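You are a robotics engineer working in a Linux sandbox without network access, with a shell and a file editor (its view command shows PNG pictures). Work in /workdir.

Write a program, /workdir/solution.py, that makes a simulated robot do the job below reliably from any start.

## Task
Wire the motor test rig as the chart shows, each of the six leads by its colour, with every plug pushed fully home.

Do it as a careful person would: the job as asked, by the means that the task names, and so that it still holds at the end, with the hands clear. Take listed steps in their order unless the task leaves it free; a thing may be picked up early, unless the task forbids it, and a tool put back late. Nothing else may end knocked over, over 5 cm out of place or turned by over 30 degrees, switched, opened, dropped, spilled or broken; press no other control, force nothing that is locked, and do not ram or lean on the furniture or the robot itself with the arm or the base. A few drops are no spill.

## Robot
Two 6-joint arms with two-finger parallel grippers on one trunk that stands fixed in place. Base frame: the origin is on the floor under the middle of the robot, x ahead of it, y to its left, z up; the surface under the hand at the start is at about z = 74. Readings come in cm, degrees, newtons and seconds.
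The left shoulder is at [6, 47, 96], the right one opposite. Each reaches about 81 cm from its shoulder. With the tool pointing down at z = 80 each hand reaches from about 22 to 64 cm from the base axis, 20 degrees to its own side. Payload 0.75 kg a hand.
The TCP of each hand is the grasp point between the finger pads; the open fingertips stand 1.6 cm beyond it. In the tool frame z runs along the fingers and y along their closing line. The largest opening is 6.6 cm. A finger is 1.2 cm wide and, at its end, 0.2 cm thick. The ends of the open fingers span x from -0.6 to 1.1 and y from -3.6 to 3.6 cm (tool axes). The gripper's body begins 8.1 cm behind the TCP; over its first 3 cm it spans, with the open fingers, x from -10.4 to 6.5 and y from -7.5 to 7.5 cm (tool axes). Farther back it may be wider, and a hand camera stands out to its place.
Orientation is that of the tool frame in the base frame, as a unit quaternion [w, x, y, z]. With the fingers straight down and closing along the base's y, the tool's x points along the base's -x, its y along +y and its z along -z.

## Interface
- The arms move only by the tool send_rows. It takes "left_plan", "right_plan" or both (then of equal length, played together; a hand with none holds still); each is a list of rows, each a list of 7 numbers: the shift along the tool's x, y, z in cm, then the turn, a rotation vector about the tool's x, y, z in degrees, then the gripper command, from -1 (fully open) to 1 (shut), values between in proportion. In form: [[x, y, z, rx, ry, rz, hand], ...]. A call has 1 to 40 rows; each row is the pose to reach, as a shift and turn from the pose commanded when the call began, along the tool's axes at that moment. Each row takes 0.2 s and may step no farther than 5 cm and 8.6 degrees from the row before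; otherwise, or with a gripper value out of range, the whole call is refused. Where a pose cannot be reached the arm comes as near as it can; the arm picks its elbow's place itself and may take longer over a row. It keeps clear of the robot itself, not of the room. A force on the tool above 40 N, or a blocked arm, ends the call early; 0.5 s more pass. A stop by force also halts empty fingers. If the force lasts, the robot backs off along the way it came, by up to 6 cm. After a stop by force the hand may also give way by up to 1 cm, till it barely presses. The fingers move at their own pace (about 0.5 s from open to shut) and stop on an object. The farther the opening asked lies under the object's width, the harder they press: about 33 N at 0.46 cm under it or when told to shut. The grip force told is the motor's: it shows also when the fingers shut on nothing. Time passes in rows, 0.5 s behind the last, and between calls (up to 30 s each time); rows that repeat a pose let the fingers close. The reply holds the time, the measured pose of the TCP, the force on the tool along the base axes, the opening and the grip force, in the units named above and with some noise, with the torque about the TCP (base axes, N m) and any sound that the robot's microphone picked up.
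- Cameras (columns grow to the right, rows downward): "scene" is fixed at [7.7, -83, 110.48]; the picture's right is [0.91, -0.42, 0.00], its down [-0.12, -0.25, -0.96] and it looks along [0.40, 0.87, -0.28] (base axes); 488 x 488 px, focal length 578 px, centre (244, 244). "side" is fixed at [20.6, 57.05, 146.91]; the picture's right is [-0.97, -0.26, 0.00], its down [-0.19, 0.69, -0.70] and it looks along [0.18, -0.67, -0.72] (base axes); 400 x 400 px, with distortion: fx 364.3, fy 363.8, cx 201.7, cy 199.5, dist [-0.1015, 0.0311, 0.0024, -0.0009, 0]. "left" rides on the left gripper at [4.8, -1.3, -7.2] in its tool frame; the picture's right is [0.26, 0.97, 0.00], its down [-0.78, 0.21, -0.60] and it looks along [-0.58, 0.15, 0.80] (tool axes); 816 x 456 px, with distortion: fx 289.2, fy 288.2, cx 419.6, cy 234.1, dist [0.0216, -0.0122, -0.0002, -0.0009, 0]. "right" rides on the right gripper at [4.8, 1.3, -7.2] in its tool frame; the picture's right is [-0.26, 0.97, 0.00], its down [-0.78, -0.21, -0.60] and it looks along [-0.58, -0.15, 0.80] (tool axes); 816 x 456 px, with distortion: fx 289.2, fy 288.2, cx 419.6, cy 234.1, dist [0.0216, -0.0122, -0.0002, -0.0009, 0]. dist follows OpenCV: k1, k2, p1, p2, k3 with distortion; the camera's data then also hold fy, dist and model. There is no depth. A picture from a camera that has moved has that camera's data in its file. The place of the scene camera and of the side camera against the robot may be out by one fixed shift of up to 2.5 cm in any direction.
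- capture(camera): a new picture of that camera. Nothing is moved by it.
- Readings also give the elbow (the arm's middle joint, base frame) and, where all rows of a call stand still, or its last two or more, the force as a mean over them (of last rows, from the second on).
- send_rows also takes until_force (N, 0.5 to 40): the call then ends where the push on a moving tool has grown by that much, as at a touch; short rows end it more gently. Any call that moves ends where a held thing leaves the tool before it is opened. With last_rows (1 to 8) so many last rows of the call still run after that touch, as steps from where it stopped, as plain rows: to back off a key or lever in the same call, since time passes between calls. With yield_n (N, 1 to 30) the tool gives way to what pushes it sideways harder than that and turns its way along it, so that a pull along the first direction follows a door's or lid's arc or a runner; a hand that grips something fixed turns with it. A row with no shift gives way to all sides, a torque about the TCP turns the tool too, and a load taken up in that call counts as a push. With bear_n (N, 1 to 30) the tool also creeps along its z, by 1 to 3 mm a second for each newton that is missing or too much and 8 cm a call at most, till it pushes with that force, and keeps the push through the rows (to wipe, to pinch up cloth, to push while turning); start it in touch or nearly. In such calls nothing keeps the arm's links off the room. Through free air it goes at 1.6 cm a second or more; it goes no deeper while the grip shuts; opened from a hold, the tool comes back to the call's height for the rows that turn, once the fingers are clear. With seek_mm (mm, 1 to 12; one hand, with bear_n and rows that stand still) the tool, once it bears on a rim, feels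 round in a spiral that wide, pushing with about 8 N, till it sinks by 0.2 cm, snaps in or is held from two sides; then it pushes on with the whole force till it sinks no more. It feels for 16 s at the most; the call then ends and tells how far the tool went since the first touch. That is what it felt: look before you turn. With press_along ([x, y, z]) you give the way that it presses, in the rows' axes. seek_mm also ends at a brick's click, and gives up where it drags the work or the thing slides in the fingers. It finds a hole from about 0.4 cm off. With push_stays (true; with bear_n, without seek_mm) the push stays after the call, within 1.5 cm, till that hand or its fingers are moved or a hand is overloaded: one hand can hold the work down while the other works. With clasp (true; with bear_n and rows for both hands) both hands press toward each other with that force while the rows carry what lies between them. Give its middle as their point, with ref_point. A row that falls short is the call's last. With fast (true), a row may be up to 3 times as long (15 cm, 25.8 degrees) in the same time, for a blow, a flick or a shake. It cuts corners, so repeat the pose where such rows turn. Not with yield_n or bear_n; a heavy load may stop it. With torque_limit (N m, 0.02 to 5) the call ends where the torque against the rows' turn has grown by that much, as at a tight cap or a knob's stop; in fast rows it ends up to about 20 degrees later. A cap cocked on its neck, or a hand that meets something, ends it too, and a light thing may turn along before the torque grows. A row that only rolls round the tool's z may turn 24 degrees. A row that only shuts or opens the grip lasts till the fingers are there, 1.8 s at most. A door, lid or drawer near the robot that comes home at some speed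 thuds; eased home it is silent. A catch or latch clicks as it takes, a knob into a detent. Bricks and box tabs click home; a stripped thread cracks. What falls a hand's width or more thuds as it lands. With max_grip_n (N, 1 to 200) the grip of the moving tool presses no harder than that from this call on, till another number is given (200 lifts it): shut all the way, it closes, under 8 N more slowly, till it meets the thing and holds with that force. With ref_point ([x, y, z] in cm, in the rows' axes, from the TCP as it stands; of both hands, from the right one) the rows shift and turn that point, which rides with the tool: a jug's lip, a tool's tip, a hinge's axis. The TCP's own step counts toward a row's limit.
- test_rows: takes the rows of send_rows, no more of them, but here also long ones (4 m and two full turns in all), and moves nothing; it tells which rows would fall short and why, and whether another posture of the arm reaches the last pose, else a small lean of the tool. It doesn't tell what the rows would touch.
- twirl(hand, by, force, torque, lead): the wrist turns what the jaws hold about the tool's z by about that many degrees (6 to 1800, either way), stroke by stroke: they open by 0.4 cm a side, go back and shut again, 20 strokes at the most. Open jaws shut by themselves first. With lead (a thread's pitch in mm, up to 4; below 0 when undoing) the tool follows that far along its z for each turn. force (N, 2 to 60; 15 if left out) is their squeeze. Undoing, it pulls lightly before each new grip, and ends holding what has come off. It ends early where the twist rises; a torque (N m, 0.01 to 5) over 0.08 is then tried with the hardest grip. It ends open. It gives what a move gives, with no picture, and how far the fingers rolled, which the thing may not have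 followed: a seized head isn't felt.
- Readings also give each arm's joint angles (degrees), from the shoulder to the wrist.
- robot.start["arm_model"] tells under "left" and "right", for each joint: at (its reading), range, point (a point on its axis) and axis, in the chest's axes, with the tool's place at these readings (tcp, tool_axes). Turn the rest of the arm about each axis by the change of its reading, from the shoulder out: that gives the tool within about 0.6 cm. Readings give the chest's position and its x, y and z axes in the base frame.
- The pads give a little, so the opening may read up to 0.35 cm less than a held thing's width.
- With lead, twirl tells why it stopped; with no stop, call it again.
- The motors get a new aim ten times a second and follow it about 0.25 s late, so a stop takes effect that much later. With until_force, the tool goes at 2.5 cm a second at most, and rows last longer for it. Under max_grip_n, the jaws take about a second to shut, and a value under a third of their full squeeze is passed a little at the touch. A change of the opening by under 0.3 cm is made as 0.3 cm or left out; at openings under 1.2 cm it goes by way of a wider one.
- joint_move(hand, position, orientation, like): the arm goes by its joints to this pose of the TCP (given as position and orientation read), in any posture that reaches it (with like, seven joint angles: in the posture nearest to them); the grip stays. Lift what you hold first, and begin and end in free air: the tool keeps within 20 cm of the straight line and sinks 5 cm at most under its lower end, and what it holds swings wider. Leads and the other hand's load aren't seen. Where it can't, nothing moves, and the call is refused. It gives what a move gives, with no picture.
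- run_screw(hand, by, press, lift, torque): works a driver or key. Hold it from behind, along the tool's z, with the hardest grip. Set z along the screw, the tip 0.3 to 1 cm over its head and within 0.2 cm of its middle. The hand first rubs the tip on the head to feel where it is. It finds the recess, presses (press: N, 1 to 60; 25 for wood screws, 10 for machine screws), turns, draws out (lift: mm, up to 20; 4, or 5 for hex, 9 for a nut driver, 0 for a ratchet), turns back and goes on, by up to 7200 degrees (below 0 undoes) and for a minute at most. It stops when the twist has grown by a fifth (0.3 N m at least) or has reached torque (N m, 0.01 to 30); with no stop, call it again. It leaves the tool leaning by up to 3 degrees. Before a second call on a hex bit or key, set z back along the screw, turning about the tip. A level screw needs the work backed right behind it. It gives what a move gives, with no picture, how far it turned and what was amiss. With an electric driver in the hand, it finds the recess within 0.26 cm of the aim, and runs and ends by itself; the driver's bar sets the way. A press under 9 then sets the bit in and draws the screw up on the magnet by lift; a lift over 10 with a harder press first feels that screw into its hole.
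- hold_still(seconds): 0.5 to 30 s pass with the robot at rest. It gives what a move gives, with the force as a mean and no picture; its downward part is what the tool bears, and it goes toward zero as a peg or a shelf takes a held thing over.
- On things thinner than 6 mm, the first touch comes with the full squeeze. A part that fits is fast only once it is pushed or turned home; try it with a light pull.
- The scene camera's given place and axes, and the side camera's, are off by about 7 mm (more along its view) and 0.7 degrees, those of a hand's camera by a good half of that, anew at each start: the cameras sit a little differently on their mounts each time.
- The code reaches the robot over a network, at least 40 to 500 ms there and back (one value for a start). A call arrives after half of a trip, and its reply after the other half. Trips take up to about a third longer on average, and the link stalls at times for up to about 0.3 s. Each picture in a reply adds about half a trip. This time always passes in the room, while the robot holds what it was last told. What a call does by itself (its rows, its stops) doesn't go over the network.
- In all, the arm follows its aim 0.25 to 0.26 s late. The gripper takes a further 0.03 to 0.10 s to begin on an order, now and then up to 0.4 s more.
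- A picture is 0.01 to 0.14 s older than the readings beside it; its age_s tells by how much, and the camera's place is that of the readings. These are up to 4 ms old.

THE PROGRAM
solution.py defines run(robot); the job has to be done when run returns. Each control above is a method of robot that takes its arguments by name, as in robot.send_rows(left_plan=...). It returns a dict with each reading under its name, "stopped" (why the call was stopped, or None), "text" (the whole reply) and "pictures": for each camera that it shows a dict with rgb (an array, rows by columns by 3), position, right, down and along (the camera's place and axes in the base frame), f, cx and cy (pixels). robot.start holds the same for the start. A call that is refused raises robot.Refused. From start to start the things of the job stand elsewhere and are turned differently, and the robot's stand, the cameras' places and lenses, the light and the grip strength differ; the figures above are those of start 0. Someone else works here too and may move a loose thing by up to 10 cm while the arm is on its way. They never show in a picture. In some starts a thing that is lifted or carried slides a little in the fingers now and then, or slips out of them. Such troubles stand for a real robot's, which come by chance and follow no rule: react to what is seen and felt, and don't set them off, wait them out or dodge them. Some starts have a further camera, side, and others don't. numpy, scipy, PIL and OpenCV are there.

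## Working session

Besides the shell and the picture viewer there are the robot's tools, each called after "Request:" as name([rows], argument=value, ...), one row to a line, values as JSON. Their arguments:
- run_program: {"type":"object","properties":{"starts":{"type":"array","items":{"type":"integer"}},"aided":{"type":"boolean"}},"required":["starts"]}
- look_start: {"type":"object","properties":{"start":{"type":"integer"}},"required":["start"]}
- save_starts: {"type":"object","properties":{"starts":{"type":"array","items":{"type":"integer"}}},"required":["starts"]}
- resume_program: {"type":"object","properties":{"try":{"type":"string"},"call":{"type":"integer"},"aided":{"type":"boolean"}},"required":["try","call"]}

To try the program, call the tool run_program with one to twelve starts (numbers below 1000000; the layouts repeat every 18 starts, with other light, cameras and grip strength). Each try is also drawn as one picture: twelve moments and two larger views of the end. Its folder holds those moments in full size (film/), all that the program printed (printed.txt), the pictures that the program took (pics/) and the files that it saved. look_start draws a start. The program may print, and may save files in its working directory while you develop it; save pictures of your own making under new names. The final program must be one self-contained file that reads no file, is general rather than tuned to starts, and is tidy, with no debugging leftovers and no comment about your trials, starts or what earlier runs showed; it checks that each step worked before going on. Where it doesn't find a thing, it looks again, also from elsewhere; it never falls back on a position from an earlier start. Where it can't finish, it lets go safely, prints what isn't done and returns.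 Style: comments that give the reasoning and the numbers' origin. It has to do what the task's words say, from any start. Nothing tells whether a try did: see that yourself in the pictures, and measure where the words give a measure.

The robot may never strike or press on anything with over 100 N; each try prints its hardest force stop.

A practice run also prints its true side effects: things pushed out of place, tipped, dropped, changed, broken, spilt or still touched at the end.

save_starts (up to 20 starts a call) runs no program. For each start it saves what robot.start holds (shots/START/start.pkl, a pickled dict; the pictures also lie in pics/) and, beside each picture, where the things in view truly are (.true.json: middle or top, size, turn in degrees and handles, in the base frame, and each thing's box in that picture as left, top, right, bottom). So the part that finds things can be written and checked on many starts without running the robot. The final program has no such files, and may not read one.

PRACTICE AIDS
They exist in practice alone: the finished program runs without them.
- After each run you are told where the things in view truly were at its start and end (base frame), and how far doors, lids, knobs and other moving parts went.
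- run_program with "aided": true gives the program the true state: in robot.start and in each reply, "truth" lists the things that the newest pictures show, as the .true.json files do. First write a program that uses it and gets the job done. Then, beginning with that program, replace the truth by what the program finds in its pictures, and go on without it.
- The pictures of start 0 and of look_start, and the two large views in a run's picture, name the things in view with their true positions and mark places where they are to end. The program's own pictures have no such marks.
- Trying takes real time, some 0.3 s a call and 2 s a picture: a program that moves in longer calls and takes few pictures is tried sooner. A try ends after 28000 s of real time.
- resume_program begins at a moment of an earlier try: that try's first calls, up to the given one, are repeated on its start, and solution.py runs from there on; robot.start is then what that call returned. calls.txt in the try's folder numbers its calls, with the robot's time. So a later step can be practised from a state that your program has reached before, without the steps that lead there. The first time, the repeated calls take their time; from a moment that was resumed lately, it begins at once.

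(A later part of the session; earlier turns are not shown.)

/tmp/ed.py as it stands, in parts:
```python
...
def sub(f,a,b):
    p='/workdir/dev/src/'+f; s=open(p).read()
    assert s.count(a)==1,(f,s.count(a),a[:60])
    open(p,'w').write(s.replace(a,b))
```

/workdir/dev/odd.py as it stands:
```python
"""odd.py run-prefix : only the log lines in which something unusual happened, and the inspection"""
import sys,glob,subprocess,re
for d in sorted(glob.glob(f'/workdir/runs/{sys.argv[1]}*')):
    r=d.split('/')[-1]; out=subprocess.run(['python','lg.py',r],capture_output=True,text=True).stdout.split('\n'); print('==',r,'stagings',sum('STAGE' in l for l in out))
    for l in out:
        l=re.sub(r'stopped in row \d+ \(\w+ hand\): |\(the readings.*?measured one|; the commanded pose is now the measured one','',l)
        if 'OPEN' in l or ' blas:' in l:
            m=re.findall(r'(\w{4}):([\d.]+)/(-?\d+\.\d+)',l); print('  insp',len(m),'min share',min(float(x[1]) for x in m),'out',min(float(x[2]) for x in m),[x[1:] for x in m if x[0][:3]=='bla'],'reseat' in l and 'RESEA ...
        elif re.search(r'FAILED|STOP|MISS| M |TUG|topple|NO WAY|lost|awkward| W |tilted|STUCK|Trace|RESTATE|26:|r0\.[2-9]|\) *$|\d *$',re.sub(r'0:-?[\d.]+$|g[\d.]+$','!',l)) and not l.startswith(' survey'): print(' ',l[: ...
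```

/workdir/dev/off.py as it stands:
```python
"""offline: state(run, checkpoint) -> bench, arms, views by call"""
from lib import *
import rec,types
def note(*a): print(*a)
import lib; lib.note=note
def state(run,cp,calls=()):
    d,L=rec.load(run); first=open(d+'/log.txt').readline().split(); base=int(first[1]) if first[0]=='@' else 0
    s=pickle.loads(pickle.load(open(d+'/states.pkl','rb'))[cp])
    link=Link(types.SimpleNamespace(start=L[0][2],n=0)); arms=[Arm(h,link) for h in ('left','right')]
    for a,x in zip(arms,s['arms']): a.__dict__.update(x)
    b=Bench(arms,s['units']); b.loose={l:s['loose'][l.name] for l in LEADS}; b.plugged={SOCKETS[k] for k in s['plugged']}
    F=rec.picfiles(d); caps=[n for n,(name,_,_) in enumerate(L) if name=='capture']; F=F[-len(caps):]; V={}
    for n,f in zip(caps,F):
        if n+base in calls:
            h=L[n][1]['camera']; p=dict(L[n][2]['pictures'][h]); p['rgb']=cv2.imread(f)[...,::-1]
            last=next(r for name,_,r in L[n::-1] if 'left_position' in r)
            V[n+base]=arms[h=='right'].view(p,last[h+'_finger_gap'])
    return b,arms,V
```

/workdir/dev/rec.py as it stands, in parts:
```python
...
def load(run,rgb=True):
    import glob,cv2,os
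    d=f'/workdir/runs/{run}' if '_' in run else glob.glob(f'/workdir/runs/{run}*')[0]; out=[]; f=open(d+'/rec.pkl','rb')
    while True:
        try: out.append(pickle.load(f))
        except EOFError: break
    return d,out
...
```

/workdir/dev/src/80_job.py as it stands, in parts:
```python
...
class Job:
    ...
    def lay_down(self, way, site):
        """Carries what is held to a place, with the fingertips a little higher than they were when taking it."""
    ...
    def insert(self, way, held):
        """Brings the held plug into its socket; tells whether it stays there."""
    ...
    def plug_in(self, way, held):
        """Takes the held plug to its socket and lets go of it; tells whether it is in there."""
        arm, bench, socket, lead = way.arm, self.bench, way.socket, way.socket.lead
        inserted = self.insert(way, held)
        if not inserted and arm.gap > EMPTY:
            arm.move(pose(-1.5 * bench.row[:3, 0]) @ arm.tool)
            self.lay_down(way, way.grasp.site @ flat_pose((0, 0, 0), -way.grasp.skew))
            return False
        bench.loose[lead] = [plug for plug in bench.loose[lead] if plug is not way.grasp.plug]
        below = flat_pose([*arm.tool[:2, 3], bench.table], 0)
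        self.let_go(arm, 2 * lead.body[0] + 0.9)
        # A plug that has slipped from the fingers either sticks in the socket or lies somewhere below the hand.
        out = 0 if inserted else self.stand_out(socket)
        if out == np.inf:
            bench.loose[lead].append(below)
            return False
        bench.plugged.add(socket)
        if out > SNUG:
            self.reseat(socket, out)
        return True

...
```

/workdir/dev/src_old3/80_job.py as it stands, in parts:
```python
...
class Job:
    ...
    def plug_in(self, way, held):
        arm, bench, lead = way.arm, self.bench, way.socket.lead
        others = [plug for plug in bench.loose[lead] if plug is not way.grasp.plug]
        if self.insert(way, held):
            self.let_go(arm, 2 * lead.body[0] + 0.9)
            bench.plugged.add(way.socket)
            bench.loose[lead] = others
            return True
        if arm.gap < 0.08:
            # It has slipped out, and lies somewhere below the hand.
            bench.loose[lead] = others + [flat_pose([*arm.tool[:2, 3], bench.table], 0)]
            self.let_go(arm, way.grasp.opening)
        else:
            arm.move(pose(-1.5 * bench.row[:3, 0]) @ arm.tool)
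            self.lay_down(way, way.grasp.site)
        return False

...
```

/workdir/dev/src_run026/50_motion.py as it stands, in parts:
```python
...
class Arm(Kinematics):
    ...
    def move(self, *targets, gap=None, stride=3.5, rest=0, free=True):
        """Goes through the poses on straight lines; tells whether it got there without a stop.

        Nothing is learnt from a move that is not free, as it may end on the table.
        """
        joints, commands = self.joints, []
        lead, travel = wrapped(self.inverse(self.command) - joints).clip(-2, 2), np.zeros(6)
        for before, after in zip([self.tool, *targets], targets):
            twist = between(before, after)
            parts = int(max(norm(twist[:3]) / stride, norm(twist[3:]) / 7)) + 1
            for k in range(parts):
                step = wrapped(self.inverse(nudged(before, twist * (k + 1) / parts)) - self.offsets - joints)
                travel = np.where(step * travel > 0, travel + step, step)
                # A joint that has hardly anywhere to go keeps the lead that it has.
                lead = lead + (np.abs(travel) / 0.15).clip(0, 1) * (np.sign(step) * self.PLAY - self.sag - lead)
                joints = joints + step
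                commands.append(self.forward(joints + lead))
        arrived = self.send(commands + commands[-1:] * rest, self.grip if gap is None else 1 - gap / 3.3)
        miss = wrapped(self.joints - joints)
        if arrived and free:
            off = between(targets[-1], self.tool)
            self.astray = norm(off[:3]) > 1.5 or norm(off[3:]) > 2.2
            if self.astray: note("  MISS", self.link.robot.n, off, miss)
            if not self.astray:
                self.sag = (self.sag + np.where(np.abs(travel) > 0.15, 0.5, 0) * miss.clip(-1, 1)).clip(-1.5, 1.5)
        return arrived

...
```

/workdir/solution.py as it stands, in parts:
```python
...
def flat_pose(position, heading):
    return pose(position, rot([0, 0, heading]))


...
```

```bash
cd /workdir/dev; cp -r src src_run026; grep -H OPEN /workdir/runs/026_*/log.txt | sed 's/.*runs\///'; python odd.py 026 | cut -c1-420
```

```text
026_start109/log.txt:OPEN [] t 634.9 call 416
026_start110/log.txt:OPEN [] t 674.3 call 431
026_start111/log.txt:OPEN [] t 1110.0 call 677
026_start117/log.txt:OPEN [] t 747.3 call 467
026_start123/log.txt:OPEN [] t 802.9 call 416
026_start126/log.txt:OPEN [] t 764.5 call 437
026_start132/log.txt:OPEN [] t 751.4 call 441
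026_start139/log.txt:OPEN [] t 762.1 call 466
026_start141/log.txt:OPEN [] t 709.4 call 395
026_start144/log.txt:OPEN [] t 602.6 call 355
026_start150/log.txt:OPEN [] t 794.5 call 497
026_start162/log.txt:OPEN [] t 626.5 call 388
== 026_start109 stagings 1
  @188 white1(43,-27 28°)(41,-22 25°) | jog unit R15 | h0.98.. d0.33 g1.57 i0.82 a0.83 s0.79 A..... 8:0.23 14:0.34 W i0.67 a0.71 s0.79 A.. 8:0.39 14:0.88*
  @240 white1(40,-17 43°) | driver R20 | h0.95^10 tilted 20.. g1.57 i0.68 a0.66 s0.84 A.. 8:0.53 14:0.91*
  insp 13 min share 0.68 out -0.08 [('0.68', '0.01'), ('0.75', '-0.01')] RESEAT 
  insp 12 min share 0.63 out -0.05 [('0.63', '0.01'), ('0.75', '-0.02')]  OPEN [] t 634.9 call 416 real 812 cpu 36 
== 026_start110 stagings 2
  @200 white1(42,-35 -28°)(46,-30 -38°) | jog unit R25 | h0.97... g1.58 i0.63 a0.66 s0.66 A.... 8:0.61* 14:0.79
  @224 white3(47,-25 27°) | driver R20 | h0.95^8 tilted 17.. g1.58 i0.39 AGAIN0.6(0.07,0.27,-18.24) a0.68 s0.78 A... 8:0.39 14:0.86*
  @336 green1(43,-7 -68°) | driver R30 skew12 o3.0 | h0.97^9 tilted 21... g1.61 i0.95 a0.94 s0.81 A.. 8:0.59 14:1.05*
  insp 14 min share 0.48 out -0.11 [('0.48', '0.04'), ('0.54', '0.04')] RESEAT 
  insp 12 min share 0.51 out -0.06 [('0.51', '0.01'), ('0.65', '0.03')]  OPEN [] t 674.3 call 431 real 823 cpu 43 
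== 026_start111 stagings 6
  @143 red1(51,4 -2°)(52,9 -1°) | driver R45 b2.0 skew12 o3.0 | h0.98..... g1.6 i0.62 AGAIN0.96(0.28,0.34,-20.51) awkward -0.19929894987344454 [ 49.05  76.99  11.22 -19.56  74.56  52.23] True FAILED insert
  @165 red1(52,4 6°)(52,9 1°) | driver R45 skew12 o3.0 | M h0.99. g3.08 FAILED pick
  @174 M red1(52,4 6°)(52,9 0°) | driver R45 b2.0 skew24 o3.1 | RESTATE [ 0.03 -0.02 -0.05 -0.26  0.14  0.19]  axes: [[1.0, 0.0, 0.0], [0.0, 1.0, 0.0], [0.0, 0.0, 1.0]] M h0.98. g3.06 M FAILED pick
  @184 M RESTATE [ 2.38 -0.39  1.78  1.01  2.44 -0.4 ]  axes: [[1.0, 0.0, 0.0], [0.0, 1.0, 0.0], [0.0, 0.0, 1.0]] red1(52,4 6°)(52,9 0°) M RESTATE [ 0.21 -0.28  0.86  0.61  0.89 -0.24]  axes: [[1.0, 0.0, 0.0], [0.0, 1.0, 0.0], [0.0, 0.0, 1.0]] | TUG L10 b8.6 skew7 o1.6 covered |..... g0.25
  @213 red2(46,2 -8°)(51,9 -2°) | driver R40 skew12 o3.0 | M h0.98. g3.08 M FAILED pick
  @224 M RESTATE [ 1.97 -0.57  1.91  1.63  1.34 -1.23]  axes: [[1.0, 0.0, 0.0], [0.0, 1.0, 0.0], [0.0, 0.0, 1.0]] red3(46,2 -10°)(51,9 -3°) | driver R40 b2.0 skew12 o3.0 | M h0.96. g3.06 M FAILED pick
  @239 M RESTATE [ 1.72 -0.46  1.7   1.5   1.2  -1.35]  axes: [[1.0, 0.0, 0.0], [0.0, 1.0, 0.0], [0.0, 0.0, 1.0]] red3(46,2 -13°)(51,9 -2°) | L10 b3.6 o1.7 r0.01 covered STAGE [49.27 14.09] 27 | h0.98. g0.57
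  @309 white1(41,-23 7°) | R10 b3.6 o1.7 STAGE [ 42.04 -26.96] 29 | h0.75. d0.32 g0.0 FAILED pick
  @371 black1(39,-27 22°) | driver R15 o2.3 r0.03 | h0.83.. d0.86 g2.26 FAILED pick
  @441 green1(43,-9 -81°) | driver R35 skew24 o3.5 | h0.94 tilted 34... g1.6 i0.95 a0.96 s0.87 A.. 8:0.33 14:0.91*
  @466 red1(47,1 -39° r33)..... d0.54 topple left 20 1.0 [-0.13 -0.4  -0.11  0.2  -0.38 -0.21]
  @479 red1(47,0 -50°) | L20 b5.6 o1.3 r0.02 STAGE [ 44.93 -10.94] -60 | h0.77... g0.29 MISS 495 [ 1.61  6.7   0.23 -3.6   2.05 -3.43] [-5.34  0.22  0.59 -2.3   0.95 -0.48]
  @498 red2(48,-6 -65° r36) | TUG L10 b12.1 o1.6 r0.16 covered |..... d0.30 g0.29
  @516 STOP 518 the force on the tool passed its limit at 54 N  red2(45,-0 -47°) | L20 b7.6 o1.3 covered STAGE [46.43 -9.93] -54 | h0.8. g1.29 FAILED pick
  @552 red1(48,-7 -34°) | driver R40 o2.3 | h0.83^20 tilted 20.. g1.6 i0.96 awkward 0.13378895853225004 [ 49.5   74.44  18.84 -23.49  67.99  54.24] True FAILED insert
  @574 red1(48,-8 -40°) | driver R20 b2.0 o2.3 | h0.96^13 tilted 27.. g1.58 i0.98 a0.98 s0.76 A.... 8:0.57 14:1.07*
  insp 14 min share 0.55 out -0.29 [('0.55', '-0.06'), ('0.74', '-0.04')] RESEAT 
  insp 12 min share 0.56 out -0.07 [('0.56', '-0.04'), ('0.6', '0.01')]  OPEN [] t 1110.0 call 677 real 1326 cpu 70 
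== 026_start117 stagings 3
  @181 red1(43,-3 -52°) | driver R30 skew12 o3.0 | h0.88. g3.08 FAILED pick
  @251 white1(50,-26 38°) | driver R20 | h0.85 tilted 24..... g1.58 i0.85 a0.85 s0.8 A..... 8:0.31 14:0.82*
  @368 green1(44,-7 -66°) | driver R30 skew12 o3.0 | h0.97^8 tilted 27..... g1.6 i0.92 a0.95 s0.83 A.... 8:0.39 14:0.98*
  insp 14 min share 0.46 out -0.09 [('0.46', '0.01'), ('0.63', '-0.08'), ('0.54', '-0.0')] RESEAT 
  insp 12 min share 0.48 out -0.08 [('0.48', '0.01'), ('0.77', '-0.01')]  OPEN [] t 747.3 call 467 real 847 cpu 47 
== 026_start123 stagings 3
  @231 white1(52,-28 -14°) | R10 b8.1 o1.3 r0.26 covered STAGE [ 50.68 -32.39] -32 | h0.81.. g0.25
  @245 white1(50,-32 -31°) | jog unit R25 | h0.95.. g1.59 i0.56 AGAIN0.72(0.0,0.11,0.66) a0.72 s0.78 A.. 8:0.15 14:0.37 W i0.48 AGAIN0.7(-0.07,0.3,-14.32) a0.71 s0.72 A.. 8:0.47 14:0.88*
  insp 12 min share 0.56 out -0.05 [('0.56', '-0.01'), ('0.72', '-0.01')]  OPEN [] t 802.9 call 416 real 908 cpu 39 
== 026_start126 stagings 0
  @125 blue1(40,3 56°) | Z motor L20 | h0.99.. g1.59 i0.9 a0.88 s0.85 A..... W i0.86 a0.88 s0.85 A..... 8:0.33 14:0.9*
  @236 white1(45,-20 24°) | driver R20 b2.0 skew12 o3.0 r0.01 covered | h0.97..... g1.61 i0.52 AGAIN0.71(-0.03,0.15,2.13) a0.76 s0.86 A.. 8:0.14 14:0.38 W i0.76 a0.81 s0.88 A..... 8:0.3 14:0.74*
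  insp 13 min share 0.61 out -0.12 [('0.68', '0.02'), ('0.61', '0.07')] RESEAT 
  insp 12 min share 0.61 out -0.05 [('0.61', '0.03'), ('0.77', '0.0')]  OPEN [] t 764.5 call 437 real 962 cpu 32 
== 026_start132 stagings 4
  @175 red1(44,-10 -29°) | driver R30 | h0.97^7 tilted 23. g1.58 i0.84 a0.86 s0.85 A..... 8:0.54 14:0.94*
  @200 white3(45,-38 -14° r-83)(45,-33 12°)
  @250 green1(45,12 -24°)(47,17 -23°) | Y motor L25 | h0.99.. d0.28 g1.58 STOP 261 the held thing left the tool lost 0.0 s0.7 greY:0.0/-0.0 s0.78 greY:0.0/0.0 FAILED insert
  @308 green1(41,-1 -39°) | driver R30 skew12 o3.0 | h0.98. g3.0 FAILED pick
  @341 white2(45,-32 15°)(45,-36 -16°) | R10 b1.0 o2.3 r0.22 STAGE [ 43.86 -26.08] 22 | h0.71. g1.58
  @393 white1(45,-41 -47°) | jog unit R20 | h0.92 tilted 14. g1.58 i0.78 a0.79 s0.81 A.. 8:0.46 14:0.83*
  insp 12 min share 0.49 out -0.06 [('0.49', '0.01'), ('0.64', '-0.03')]  OPEN [] t 751.4 call 441 real 922 cpu 60 
== 026_start139 stagings 4
  @246 white1(46,-21 39°) | driver R20 | h0.93^11 tilted 19. g1.58 i0.66 a0.62 s0.79 A... 8:0.41 14:0.83*
  @333 green1(50,17 14°) | L30 b1.0  STAGE [ 42.1 -11.03] -75 | h0.98.. d0.85 g2.59 FAILED pick
  @366 green1(44,-9 -74°) | driver R25 | h0.94^9 tilted 21... g1.58 i0.94 a0.95 s0.83 A.. 8:0.49 14:0.96*
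  insp 14 min share 0.6 out -0.14 [('0.6', '-0.02'), ('0.77', '-0.04')] RESEAT 
  insp 12 min share 0.56 out -0.09 [('0.56', '0.02'), ('0.74', '-0.06')]  OPEN [] t 762.1 call 466 real 885 cpu 48 
== 026_start141 stagings 3
  insp 12 min share 0.61 out -0.04 [('0.61', '0.0'), ('0.79', '0.0')]  OPEN [] t 709.4 call 395 real 833 cpu 37 
== 026_start144 stagings 0
  insp 12 min share 0.59 out -0.07 [('0.59', '0.04'), ('0.77', '-0.06')]  OPEN [] t 602.6 call 355 real 791 cpu 30 
== 026_start150 stagings 4
  @95 blue1(46,-12 2°)(46,-17 2°) | driver R30 | h0.98.. g1.6 i0.92 a0.9 s0.84 A. 8:0.33 14:0.46 W i0.89 a0.88 s0.85 A.. 8:0.34 14:0.71 20:0.99 26:1.21 W i0.43 AGAIN0.96(-0.33,-0.2,8.35) a0.93 s0.86 A.... 8:0.53 14:1.03*
  @204 red1(44,-10 -31°) | driver R30 | h0.97... g1.6 i0.94 a0.93 s0.76 A..... 8:0.27 14:0.27 W i0.95 a0.95 s0.87 A..... 8:0.55 14:0.99*
  @245 white1(45,-33 9° r-86)(45,-38 -12°)
  @354 white2(45,-32 16°)(45,-36 -17°) | R10 b1.0 o2.3 r0.22 STAGE [ 45.32 -26.02] 20 | h0.77.. g1.6
  @369 white3(43,-27 51°)(46,-37 -8°) | driver R35 | h0.81^8 tilted 22. g1.6 i0.63 a0.66 s0.81 A. 8:0.38 14:0.89*
  @411 white1(43,-41 -46°) | jog unit R20 | h0.92 tilted 14.. g1.6 i0.8 a0.77 s0.72 A.. 8:0.5 14:0.88*
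  insp 13 min share 0.13 out -0.28 [('0.51', '-0.11'), ('0.59', '-0.02'), ('0.13', '-0.28')] RESEAT 
  insp 12 min share 0.52 out -0.02 [('0.52', '0.0'), ('0.54', '-0.01')]  OPEN [] t 794.5 call 497 real 1071 cpu 52 
== 026_start162 stagings 0
  @215 white1(45,-20 12°) | driver R20 b2.0 skew12 o3.0 covered | h0.84. d0.27 g1.6 i0.51 AGAIN0.72(0.11,0.09,4.11) a0.72 s0.81 A..... 8:0.26 14:0.44 W i0.51 a0.53 s0.83 A..... 8:0.02 14:0.21 W i0.6 AGAIN0.7(0.28,0.22,-15.25) a0.69 s0.83 A... 8:0.39 14:1.21*
  insp 12 min share 0.53 out -0.06 [('0.53', '-0.06'), ('0.79', '0.01')]  OPEN [] t 626.5 call 388 real 854 cpu 32 
```

```bash
cd /workdir/dev; sed -n '/^@ 143/,/^@ 255/p' /workdir/runs/026_start111/log.txt | cut -c1-220 | grep -v "in hand\|socket" | head -70; sed -n '/^@ 479/,/^@ 552/p' /workdir/runs/026_start111/log.txt | cut -c1-220 | grep -v stroke; python lg.py 026_start150 420 999
```

```text
@ 143 290 19
  refind red 1 [(array([51.38,  3.68, 74.44]), -2, 0), (array([51.51,  9.3 , 74.43]), -1, 3)]
red -> driver right 45 back 2.0 skew12 open 3.0 risk 0.0   t 229.1 call 145
  hover (0, 0, 0) 0.98 1 [ 0.05 -0.04  0.02 -0.18  0.29  0.11] 148
    stroke [-0.32  0.15  0.29] trim [0. 0. 0.]
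    stroke [ 0.29 -0.22 -0.12] trim [ 0.29 -0.14 -0.26]
    stroke [ 0.03 -0.11  0.12] trim [ 0.11 -0.01 -0.19]
    stroke [ 0.12 -0.02 -0.08] trim [ 0.09  0.05 -0.24]
    stroke [ 0.05 -0.02  0.12] trim [ 0.04  0.06 -0.2 ]
    lower 0 [ 1.43  0.01 -0.    0.1  -0.08 -0.11] [-5.0, -8.6, 3.5]  154
  shut 1.6 [-2.2, -1.9, 2.2]
  awkward -0.19929894987344454 [ 49.05  76.99  11.22 -19.56  74.56  52.23] True
  FAILED insert
@ 165 330 20
  refind red 1 [(array([52.13,  3.88, 74.43]), 6, -2), (array([51.5 ,  9.3 , 74.41]), 1, 5)]
red -> driver right 45 back 1.45 skew12 open 3.0 risk 0.0   t 270.6 call 168
  MISS 170 [-1.05 -0.32 -1.23 -0.02 -0.81 -0.22] [-0.06 -2.67  2.52 -1.07 -0.24  0.53]
  hover (0, 0, 0) 0.99 0 [-0.02 -0.04  0.12  1.44 -0.65  0.28] 171
    stroke [-1.61 -0.29  0.09] trim [0. 0. 0.]
  shut 3.08 [-5.3, -7.4, 3.3]
  FAILED pick
@ 174 343 21
  MISS 175 [ 0.39 -0.22 -1.45 -1.31 -1.77 -0.02] [-0.98 -2.3  -0.9   0.7   1.22 -0.87]
  refind red 1 [(array([52.14,  3.86, 74.41]), 6, -3), (array([51.51,  9.28, 74.43]), 0, 5)]
red -> driver right 45 back 2.0 skew24 open 3.1 risk 0.0   t 291.1 call 177
  RESTATE [ 0.03 -0.02 -0.05 -0.26  0.14  0.19]  axes: [[1.0, 0.0, 0.0], [0.0, 1.0, 0.0], [0.0, 0.0, 1.0]]
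  MISS 180 [ 1.48  0.02  0.83 -0.27  1.13 -0.29] [ 0.    1.19  0.5   0.13 -0.86  0.06]
  hover (0, 0, 0) 0.98 0 [ 0.07  0.    0.09  2.6  -0.43  0.07] 181
    stroke [ 1.65 -0.02 -0.48] trim [0. 0. 0.]
  shut 3.06 [-4.8, -8.1, 5.7]
  MISS 184 [ 2.02  0.07  1.25  0.05  1.62 -0.55] [ 0.16  2.05 -0.03  0.08 -0.48  0.05]
  FAILED pick
@ 184 355 21
  MISS 185 [ 2.07 -0.15  1.48  0.5   1.89 -0.23] [ 0.01  2.16  0.06 -0.04 -0.2   0.43]
  RESTATE [ 2.38 -0.39  1.78  1.01  2.44 -0.4 ]  axes: [[1.0, 0.0, 0.0], [0.0, 1.0, 0.0], [0.0, 0.0, 1.0]]
  refind red 1 [(array([52.17,  3.87, 74.44]), 6, -1), (array([51.56,  9.29, 74.43]), 0, 3)]
  MISS 191 [ 0.33 -0.31  1.6   1.41  1.01  0.  ] [ 0.17  1.09  1.05 -0.16 -0.42  0.11]
  RESTATE [ 0.21 -0.28  0.86  0.61  0.89 -0.24]  axes: [[1.0, 0.0, 0.0], [0.0, 1.0, 0.0], [0.0, 0.0, 1.0]]
red -> TUG left 10 back 8.6 skew7 open 1.6 risk 0.0 covered  t 336.6 call 202
    stroke [ 0.36  0.23 -0.16] trim [0. 0. 0.]
    stroke [-0.18 -0.13  0.13] trim [-0.33 -0.2   0.14]
    stroke [-0.21 -0.23  0.08] trim [-0.22 -0.13  0.07]
    stroke [ 0.13  0.05 -0.08] trim [-0.11 -0.01  0.03]
    stroke [-0.28 -0.17  0.08] trim [-0.18 -0.03  0.06]
    lower 0 [ 1.33 -0.13  0.   -0.08 -0.23  0.24] [-3.5, 4.8, 4.7]  209
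  shut 0.25 [-7.0, 8.5, 2.5]
@ 213 398 26
  refind red 2 [(array([45.73,  2.37, 74.42]), -8, -1), (array([51.34,  9.26, 74.42]), -2, 5)]
red -> driver right 40 back 1.45 skew12 open 3.0 risk 0.0   t 360.7 call 218
  MISS 220 [ 1.44 -0.3   1.11  0.61  0.96 -0.63] [ 0.07  1.44  0.39  0.06 -0.53  0.38]
  hover (0, 0, 0) 0.98 0 [ 0.1  -0.01  0.03  1.1   1.39  0.03] 221
    stroke [ 1.6  -0.25 -0.24] trim [0. 0. 0.]
  shut 3.08 [-1.8, -3.3, 2.1]
  MISS 224 [ 1.75 -0.25  1.35  0.9   1.05 -0.87] [ 0.21  2.06 -0.11  0.07 -0.25  0.31]
  FAILED pick
@ 224 414 26
  MISS 225 [ 1.67 -0.33  1.51  1.02  1.07 -0.72] [ 0.05  1.89  0.38 -0.06 -0.45  0.59]
  RESTATE [ 1.97 -0.57  1.91  1.63  1.34 -1.23]  axes: [[1.0, 0.0, 0.0], [0.0, 1.0, 0.0], [0.0, 0.0, 1.0]]
  refind red 3 [(array([45.78,  2.12, 74.41]), -10, 1), (array([51.3 ,  9.26, 74.44]), -3, 2)]
red -> driver right 40 back 2.0 skew12 open 3.0 risk 0.0   t 385.2 call 233
  MISS 235 [ 1.44 -0.34  1.14  0.83  0.94 -0.73] [ 0.08  1.56  0.2   0.12 -0.29  0.23]
  hover (0, 0, 0) 0.96 0 [ 0.08 -0.03  0.07 -0.63  0.68 -0.18] 236
    stroke [ 1.64 -0.55 -0.27] trim [0. 0. 0.]
  shut 3.06 [-5.3, -9.4, 5.3]
  MISS 239 [ 1.83 -0.37  1.42  0.97  0.94 -0.68] [ 0.2   1.98  0.36 -0.19 -0.49  0.91]
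  FAILED pick
@ 239 433 27
  MISS 240 [ 1.81 -0.47  1.68  1.63  1.34 -1.17] [ 0.01  2.26  0.03  0.29  0.12 -0.05]
  RESTATE [ 1.72 -0.46  1.7   1.5   1.2  -1.35]  axes: [[1.0, 0.0, 0.0], [0.0, 1.0, 0.0], [0.0, 0.0, 1.0]]
  refind red 3 [(array([45.9 ,  1.61, 74.41]), -13, 0), (array([51.32,  9.24, 74.44]), -2, 2)]
@ 479 910 50
  refind red 1 [(array([47.32,  0.4 , 74.44]), -50, -1)]
red ->  left 20 back 5.6  open 1.3 risk 0.02  STAGE [ 44.93 -10.94] -60 t 793.9 call 485
  hover (0, 0, 0) 0.77 0 [ 0.05  0.4   0.06  2.27 -0.43  7.76] 488
    lower 0 [ 1.26 -0.01  0.02  0.02 -0.56 -0.11] [0.6, -0.3, 2.6]  492
  shut 0.29 [-1.7, 2.4, 5.3]
  MISS 495 [ 1.61  6.7   0.23 -3.6   2.05 -3.43] [-5.34  0.22  0.59 -2.3   0.95 -0.48]
@ 498 959 54
  refind red 2 [(array([47.98, -6.18, 74.84]), -65, 36)]
red -> TUG left 10 back 12.1  open 1.6 risk 0.16 covered  t 828.8 call 504
    lower 0 [ 1.1   0.06  0.12  0.06 -0.95 -0.13] [-1.7, 1.7, 6.3]  512
  shut 0.29 [-0.5, 1.1, 6.7]
@ 516 1017 56
  STOP 518 stopped in row 4 (left hand): the force on the tool passed its limit at 54 N (the readings are from after the stop); the commanded pose is now the measured one
  refind red 2 [(array([45.47, -0.5 , 74.52]), -47, 0)]
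red ->  left 20 back 7.6  open 1.3 risk 0.0 covered STAGE [46.43 -9.93] -54 t 871.4 call 524
  hover (0, 0, 0) 0.8 1 [ 0.08 -0.06  0.03 -0.49 -0.01 -0.33] 527
  shut 1.29 [1.0, -0.9, 3.0]
  FAILED pick
@ 530 1039 59
  refind red 1 [(array([45.48, -0.51, 74.45]), -48, -1)]
red ->  left 20 back 7.1  open 1.3 risk 0.0 covered STAGE [47.93 -9.92] -51 t 896.1 call 536
  hover (0, 0, 0) 0.8 1 [ 0.09 -0.04  0.07  0.4   1.04  0.36] 539
    lower 0 [ 1.33  0.   -0.05  0.01 -0.35 -0.15] [-1.4, 2.2, 7.8]  545
  shut 0.29 [-4.5, 4.8, 8.0]
@ 552 1097 63
@434 s0.65 blas:0.51/-0.11 s0.67 whij:0.84/-0.01 s0.72 yelp:0.93/0.0 s0.52 blad:0.59/-0.02 s0.62 whid:0.82/0.04 s0.68 yeld:0.97/-0.02 s0.84 blud:0.97/-0.02 s0.83 gred:0.93/-0.01 s0.9 redd:0.96/0.01 s0.63 bluZ:0.91/0.01 s0.69 redX:0.93/0.02 s0.68 greY:0.9/0.01 s0.98 blas:0.13/-0.28.... reseat black supply 1.19 14:0.94
@471 s0.67 blas:0.52/0.0 s0.69 whij:0.86/-0.0 s0.72 yelp:0.93/-0.01 s0.53 blad:0.54/-0.01 s0.63 whid:0.83/0.04 s0.69 yeld:0.97/-0.02 s0.85 blud:0.96/-0.02 s0.82 gred:0.94/-0.01 s0.89 redd:0.95/0.01 s0.7 bluZ:0.9/0.0 s0.67 redX:0.95/0.03 s0.69 greY:0.93/0.04 OPEN [] t 794.5 call 497 real 1071 cpu 52 
```

```bash
cd /workdir/dev; export OMP_NUM_THREADS=1; cat rec.py; python - <<'E'
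from off import *
d,L=rec.load('026_start111')
S=pickle.load(open(d+'/states.pkl','rb'))
for c in sorted(S):
    if 120<c<330: print(c,[np.round(a['sag'],2) for a in pickle.loads(S[c])['arms']])
for n in list(range(155,192))+list(range(224,228))+list(range(239,243)):
    name,a,r=L[n]
    if name=='capture': continue
    if isinstance(r,dict): print(n,name,{k:(len(v) if k.endswith('plan') else np.round(v,1) if k=='position' else '') for k,v in a.items() if k not in('like','orientation')},r['right_position'],r['right_joint angles'],r['stopped'], '|', r['text'].split('\n')[0][:150] if 'time_s' not in r['text'].split('\n')[0] else '')
    else: print(n,name,r)
E
```

```text
import pickle
class Recorder:
    def __init__(s,robot):
        s._r=robot; s.start=robot.start; s.Refused=robot.Refused; s.n=0; s.f=open('rec.pkl','wb'); s.put('start',{},robot.start)
    def put(s,name,kw,r):
        r=dict(r); r['pictures']={c:{k:v for k,v in p.items() if k!='rgb'} for c,p in r.get('pictures',{}).items()}
        pickle.dump((name,kw,r),s.f); s.f.flush()
    def __getattr__(s,name):
        def f(**kw):
            r=getattr(s._r,name)(**kw); s.n+=1; s.put(name,kw,r); return r
        return f
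def load(run,rgb=True):
    import glob,cv2,os
    d=f'/workdir/runs/{run}' if '_' in run else glob.glob(f'/workdir/runs/{run}*')[0]; out=[]; f=open(d+'/rec.pkl','rb')
    while True:
        try: out.append(pickle.load(f))
        except EOFError: break
    return d,out
def views_of(run,arms_cls,cal=None):
    """all captured views of a run: (call number, view)"""
    import cv2,glob
    d,L=load(run); start=L[0][2]
    arms={h:arms_cls(h,start) for h in ('left','right')}
    if cal:
        for h,(o,m) in cal.items(): arms[h].offsets=o; arms[h].mount=arms[h].seen_mount=m
    V=[]; last=start; files=iter(picfiles(d))
    for n,(name,kw,r) in enumerate(L):
        if name=='capture':
            h=kw['camera']; p=dict(r['pictures'][h]); p['rgb']=cv2.imread(next(files))[...,::-1]
            v=arms[h].view(p,last[h+'_finger_gap']); v.call=n; V.append(v)
        elif 'left_position' in r: last=r
    return arms,V
def picfiles(d):
    import glob,os
    return [f for k,f in sorted((int(os.path.basename(f).split('_')[0]),f) for f in glob.glob(d+'/pics/*.png')) if k>0]
143 [array([-0.14,  0.45, -0.01,  0.48,  0.13, -0.26]), array([-0.01,  0.75, -0.37,  0.36,  0.45, -0.25])]
165 [array([-0.14,  0.45, -0.01,  0.48,  0.13, -0.26]), array([-0.06,  0.11,  0.04, -0.15,  0.23, -0.12])]
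174 [array([-0.14,  0.45, -0.01,  0.48,  0.18, -0.26]), array([-0.13, -0.39,  0.34,  0.14,  0.55, -0.35])]
184 [array([-0.14,  0.45, -0.01,  0.7 ,  0.18, -0.26]), array([-0.13, -0.39,  0.34,  0.14,  0.55, -0.35])]
213 [array([-0.07,  0.41,  0.07,  0.25, -0.01,  0.04]), array([-0.13, -0.39,  0.34,  0.14,  0.35, -0.35])]
224 [array([-0.07,  0.63,  0.2 ,  0.28, -0.01,  0.01]), array([-0.13, -0.39,  0.34,  0.14,  0.35, -0.35])]
239 [array([-0.07,  0.63,  0.2 ,  0.28,  0.22, -0.45]), array([-0.13, -0.39,  0.34,  0.14,  0.17, -0.35])]
259 [array([ 0.09,  0.71, -0.59,  0.47,  0.56, -0.12]), array([-0.13, -0.39,  0.34,  0.05,  0.17, -0.35])]
286 [array([-0.03,  0.29,  0.1 ,  0.94,  0.1 , -0.45]), array([-0.13, -0.39,  0.34,  0.05,  0.17, -0.35])]
309 [array([-0.03,  0.29,  0.1 ,  0.94,  0.12, -0.45]), array([-0.11,  1.05,  0.52,  0.2 , -0.12, -0.18])]
318 [array([-0.03,  0.29,  0.1 ,  0.94,  0.12, -0.45]), array([-0.05,  1.01,  0.17,  0.11,  0.2 , -0.05])]
155 send_rows {'right_plan': 1} [50.75, 2.24, 75.63] [56.7, 65.1, 0.0, 50.9, -49.2, 43.6, 79.0] None | 
156 send_rows {'right_plan': 2} [50.52, 2.36, 80.94] [56.9, 59.0, 0.0, 52.3, -45.0, 47.1, 73.1] None | 
157 send_rows {'right_plan': 5} [44.65, -2.39, 81.18] [57.5, 48.9, 0.0, 66.1, -32.0, 54.6, 75.4] None | 
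159 send_rows {'right_plan': 3} [51.45, -1.48, 80.14] [55.7, 57.8, 0.0, 57.1, -50.8, 50.5, 85.7] None | 
161 send_rows {'right_plan': 1} [50.0, -1.31, 80.09] [57.1, 56.3, 0.0, 60.5, -52.4, 50.2, 88.6] None | 
162 send_rows {'right_plan': 5} [50.64, 2.5, 77.81] [58.5, 70.5, 0.0, 35.2, -45.0, 59.8, 80.8] None | 
163 send_rows {'right_plan': 2} [50.57, 2.54, 77.5] [58.5, 70.5, 0.0, 35.8, -45.1, 59.1, 81.1] None | 
164 send_rows {'right_plan': 1} [50.59, 2.53, 77.5] [58.5, 70.5, 0.0, 35.8, -45.2, 59.1, 81.3] None | 
165 send_rows {'right_plan': 2} [50.2, 2.32, 81.95] [58.8, 63.8, 0.0, 40.9, -45.1, 60.1, 80.4] None | 
166 send_rows {'right_plan': 22} [28.88, -40.11, 101.46] [12.1, -15.5, 0.0, 116.0, 5.6, 89.4, 11.8] None | 
167 send_rows {'left_plan': 13} [28.82, -40.13, 101.44] [12.1, -15.6, 0.0, 116.1, 5.6, 89.4, 11.8] None | 
169 send_rows {'left_plan': 13} [28.77, -40.13, 101.43] [12.1, -15.7, 0.0, 116.2, 5.6, 89.5, 11.8] None | 
170 send_rows {'right_plan': 22} [51.92, 1.95, 80.6] [54.3, 57.2, 0.0, 56.8, -44.9, 38.5, 67.9] None | 
172 send_rows {'right_plan': 9} [52.11, 1.97, 78.66] [54.2, 59.7, 0.0, 55.9, -46.3, 37.4, 69.8] None | 
173 send_rows {'right_plan': 1} [52.12, 1.99, 78.67] [54.2, 59.7, 0.0, 55.8, -46.3, 37.4, 69.8] None | 
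174 send_rows {'right_plan': 2} [51.89, 1.73, 82.84] [54.4, 54.5, 0.0, 58.0, -44.6, 39.7, 66.9] None | 
175 send_rows {'right_plan': 19} [29.13, -40.08, 101.57] [12.3, -15.3, 0.0, 115.5, 5.3, 89.3, 12.1] None | 
176 send_rows {'left_plan': 13} [29.08, -40.11, 101.54] [12.2, -15.4, 0.0, 115.6, 5.3, 89.3, 12.1] None | 
178 send_rows {'left_plan': 13} [29.03, -40.1, 101.52] [12.2, -15.4, 0.0, 115.7, 5.4, 89.3, 12.1] None | 
179 joint_move {'hand': '', 'position': array([ 29.3, -39.8, 100.2])} [29.27, -39.82, 100.27] [13.1, -13.5, 0.0, 116.5, 5.0, 87.9, 13.0] None | 
180 send_rows {'right_plan': 19} [51.15, 1.91, 77.41] [52.1, 56.7, 0.0, 63.9, -40.2, 25.5, 56.0] None | 
182 send_rows {'right_plan': 9} [51.28, 1.87, 75.48] [52.1, 59.2, 0.0, 63.0, -43.6, 24.5, 59.4] None | 
183 send_rows {'right_plan': 1} [51.29, 1.89, 75.48] [52.1, 59.3, 0.0, 63.0, -43.6, 24.5, 59.5] None | 
184 send_rows {'right_plan': 1} [50.3, 1.68, 76.17] [52.6, 57.2, 0.0, 64.8, -40.3, 25.9, 56.3] None | 
185 send_rows {'right_plan': 2} [49.82, 1.32, 79.05] [52.7, 53.2, 0.0, 65.8, -33.8, 29.7, 49.3] None | 
186 joint_move {'hand': '', 'position': array([50.2,  2. , 82. ])} [49.79, 1.32, 79.05] [52.7, 53.2, 0.0, 65.8, -33.5, 29.8, 49.3] None | 
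187 send_rows {'right_plan': 19} [29.48, -39.78, 99.88] [13.4, -12.5, 0.0, 116.4, 4.6, 87.6, 13.0] None | 
188 send_rows {'left_plan': 13} [29.41, -39.79, 99.84] [13.4, -12.5, 0.0, 116.4, 4.6, 87.6, 13.0] None | 
190 send_rows {'left_plan': 13} [29.33, -39.77, 99.86] [13.4, -12.6, 0.0, 116.6, 4.6, 87.7, 13.0] None | 
191 send_rows {'right_plan': 13} [41.26, -5.9, 85.46] [47.8, 49.2, 0.0, 52.0, 4.3, 84.3, 47.4] None | 
224 send_rows {'right_plan': 1} [44.49, 0.5, 76.43] [61.0, 57.7, 0.0, 61.3, -43.0, 51.3, 83.2] None | 
225 send_rows {'right_plan': 2} [44.08, 0.12, 79.36] [61.0, 54.1, 0.0, 61.9, -40.0, 54.6, 79.1] None | 
226 joint_move {'hand': '', 'position': array([44.5,  0.8, 82.1])} [44.06, 0.11, 79.37] [61.0, 54.1, 0.0, 61.9, -39.9, 54.7, 79.1] None | 
227 send_rows {'right_plan': 19} [29.38, -39.55, 99.87] [13.8, -12.4, 0.0, 116.4, 4.8, 87.6, 13.3] None | 
239 send_rows {'right_plan': 1} [43.88, -0.07, 76.29] [61.6, 57.5, 0.0, 62.1, -43.6, 53.1, 86.2] None | 
240 send_rows {'right_plan': 2} [43.44, -0.6, 79.16] [61.7, 54.0, 0.0, 62.5, -40.6, 57.2, 81.5] None | 
241 joint_move {'hand': '', 'position': array([43.8,  0.1, 82. ])} [43.46, -0.44, 79.64] [61.7, 53.5, 0.0, 62.6, -40.4, 56.9, 81.5] None | 
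242 send_rows {'right_plan': 19} [29.25, -39.8, 99.97] [13.5, -12.5, 0.0, 116.3, 4.5, 88.3, 13.3] None | 
```

```bash
cd /workdir/dev; cat > /tmp/e3.py <<'E'
import sys; sys.path.insert(0,'/tmp')
from ed import sub
sub('50_motion.py','''            if not self.astray:
                self.sag = (self.sag''','''            self.sag = (self.sag''')
sub('80_job.py','''self.lay_down(way, way.grasp.site @ flat_pose((0, 0, 0), -way.grasp.skew))''','''self.lay_down(way, way.grasp.site)''')
E
python /tmp/e3.py; sed -n '/    def move(/,/return arrived/p' src/50_motion.py | tail -9; python mk.py; python -c "import ast;ast.parse(open('/workdir/solution.py').read())"
```

```text
                commands.append(self.forward(joints + lead))
        arrived = self.send(commands + commands[-1:] * rest, self.grip if gap is None else 1 - gap / 3.3)
        miss = wrapped(self.joints - joints)
        if arrived and free:
            off = between(targets[-1], self.tool)
            self.astray = norm(off[:3]) > 1.5 or norm(off[3:]) > 2.2
            if self.astray: note("  MISS", self.link.robot.n, off, miss)
            self.sag = (self.sag + np.where(np.abs(travel) > 0.15, 0.5, 0) * miss.clip(-1, 1)).clip(-1.5, 1.5)
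        return arrived
```

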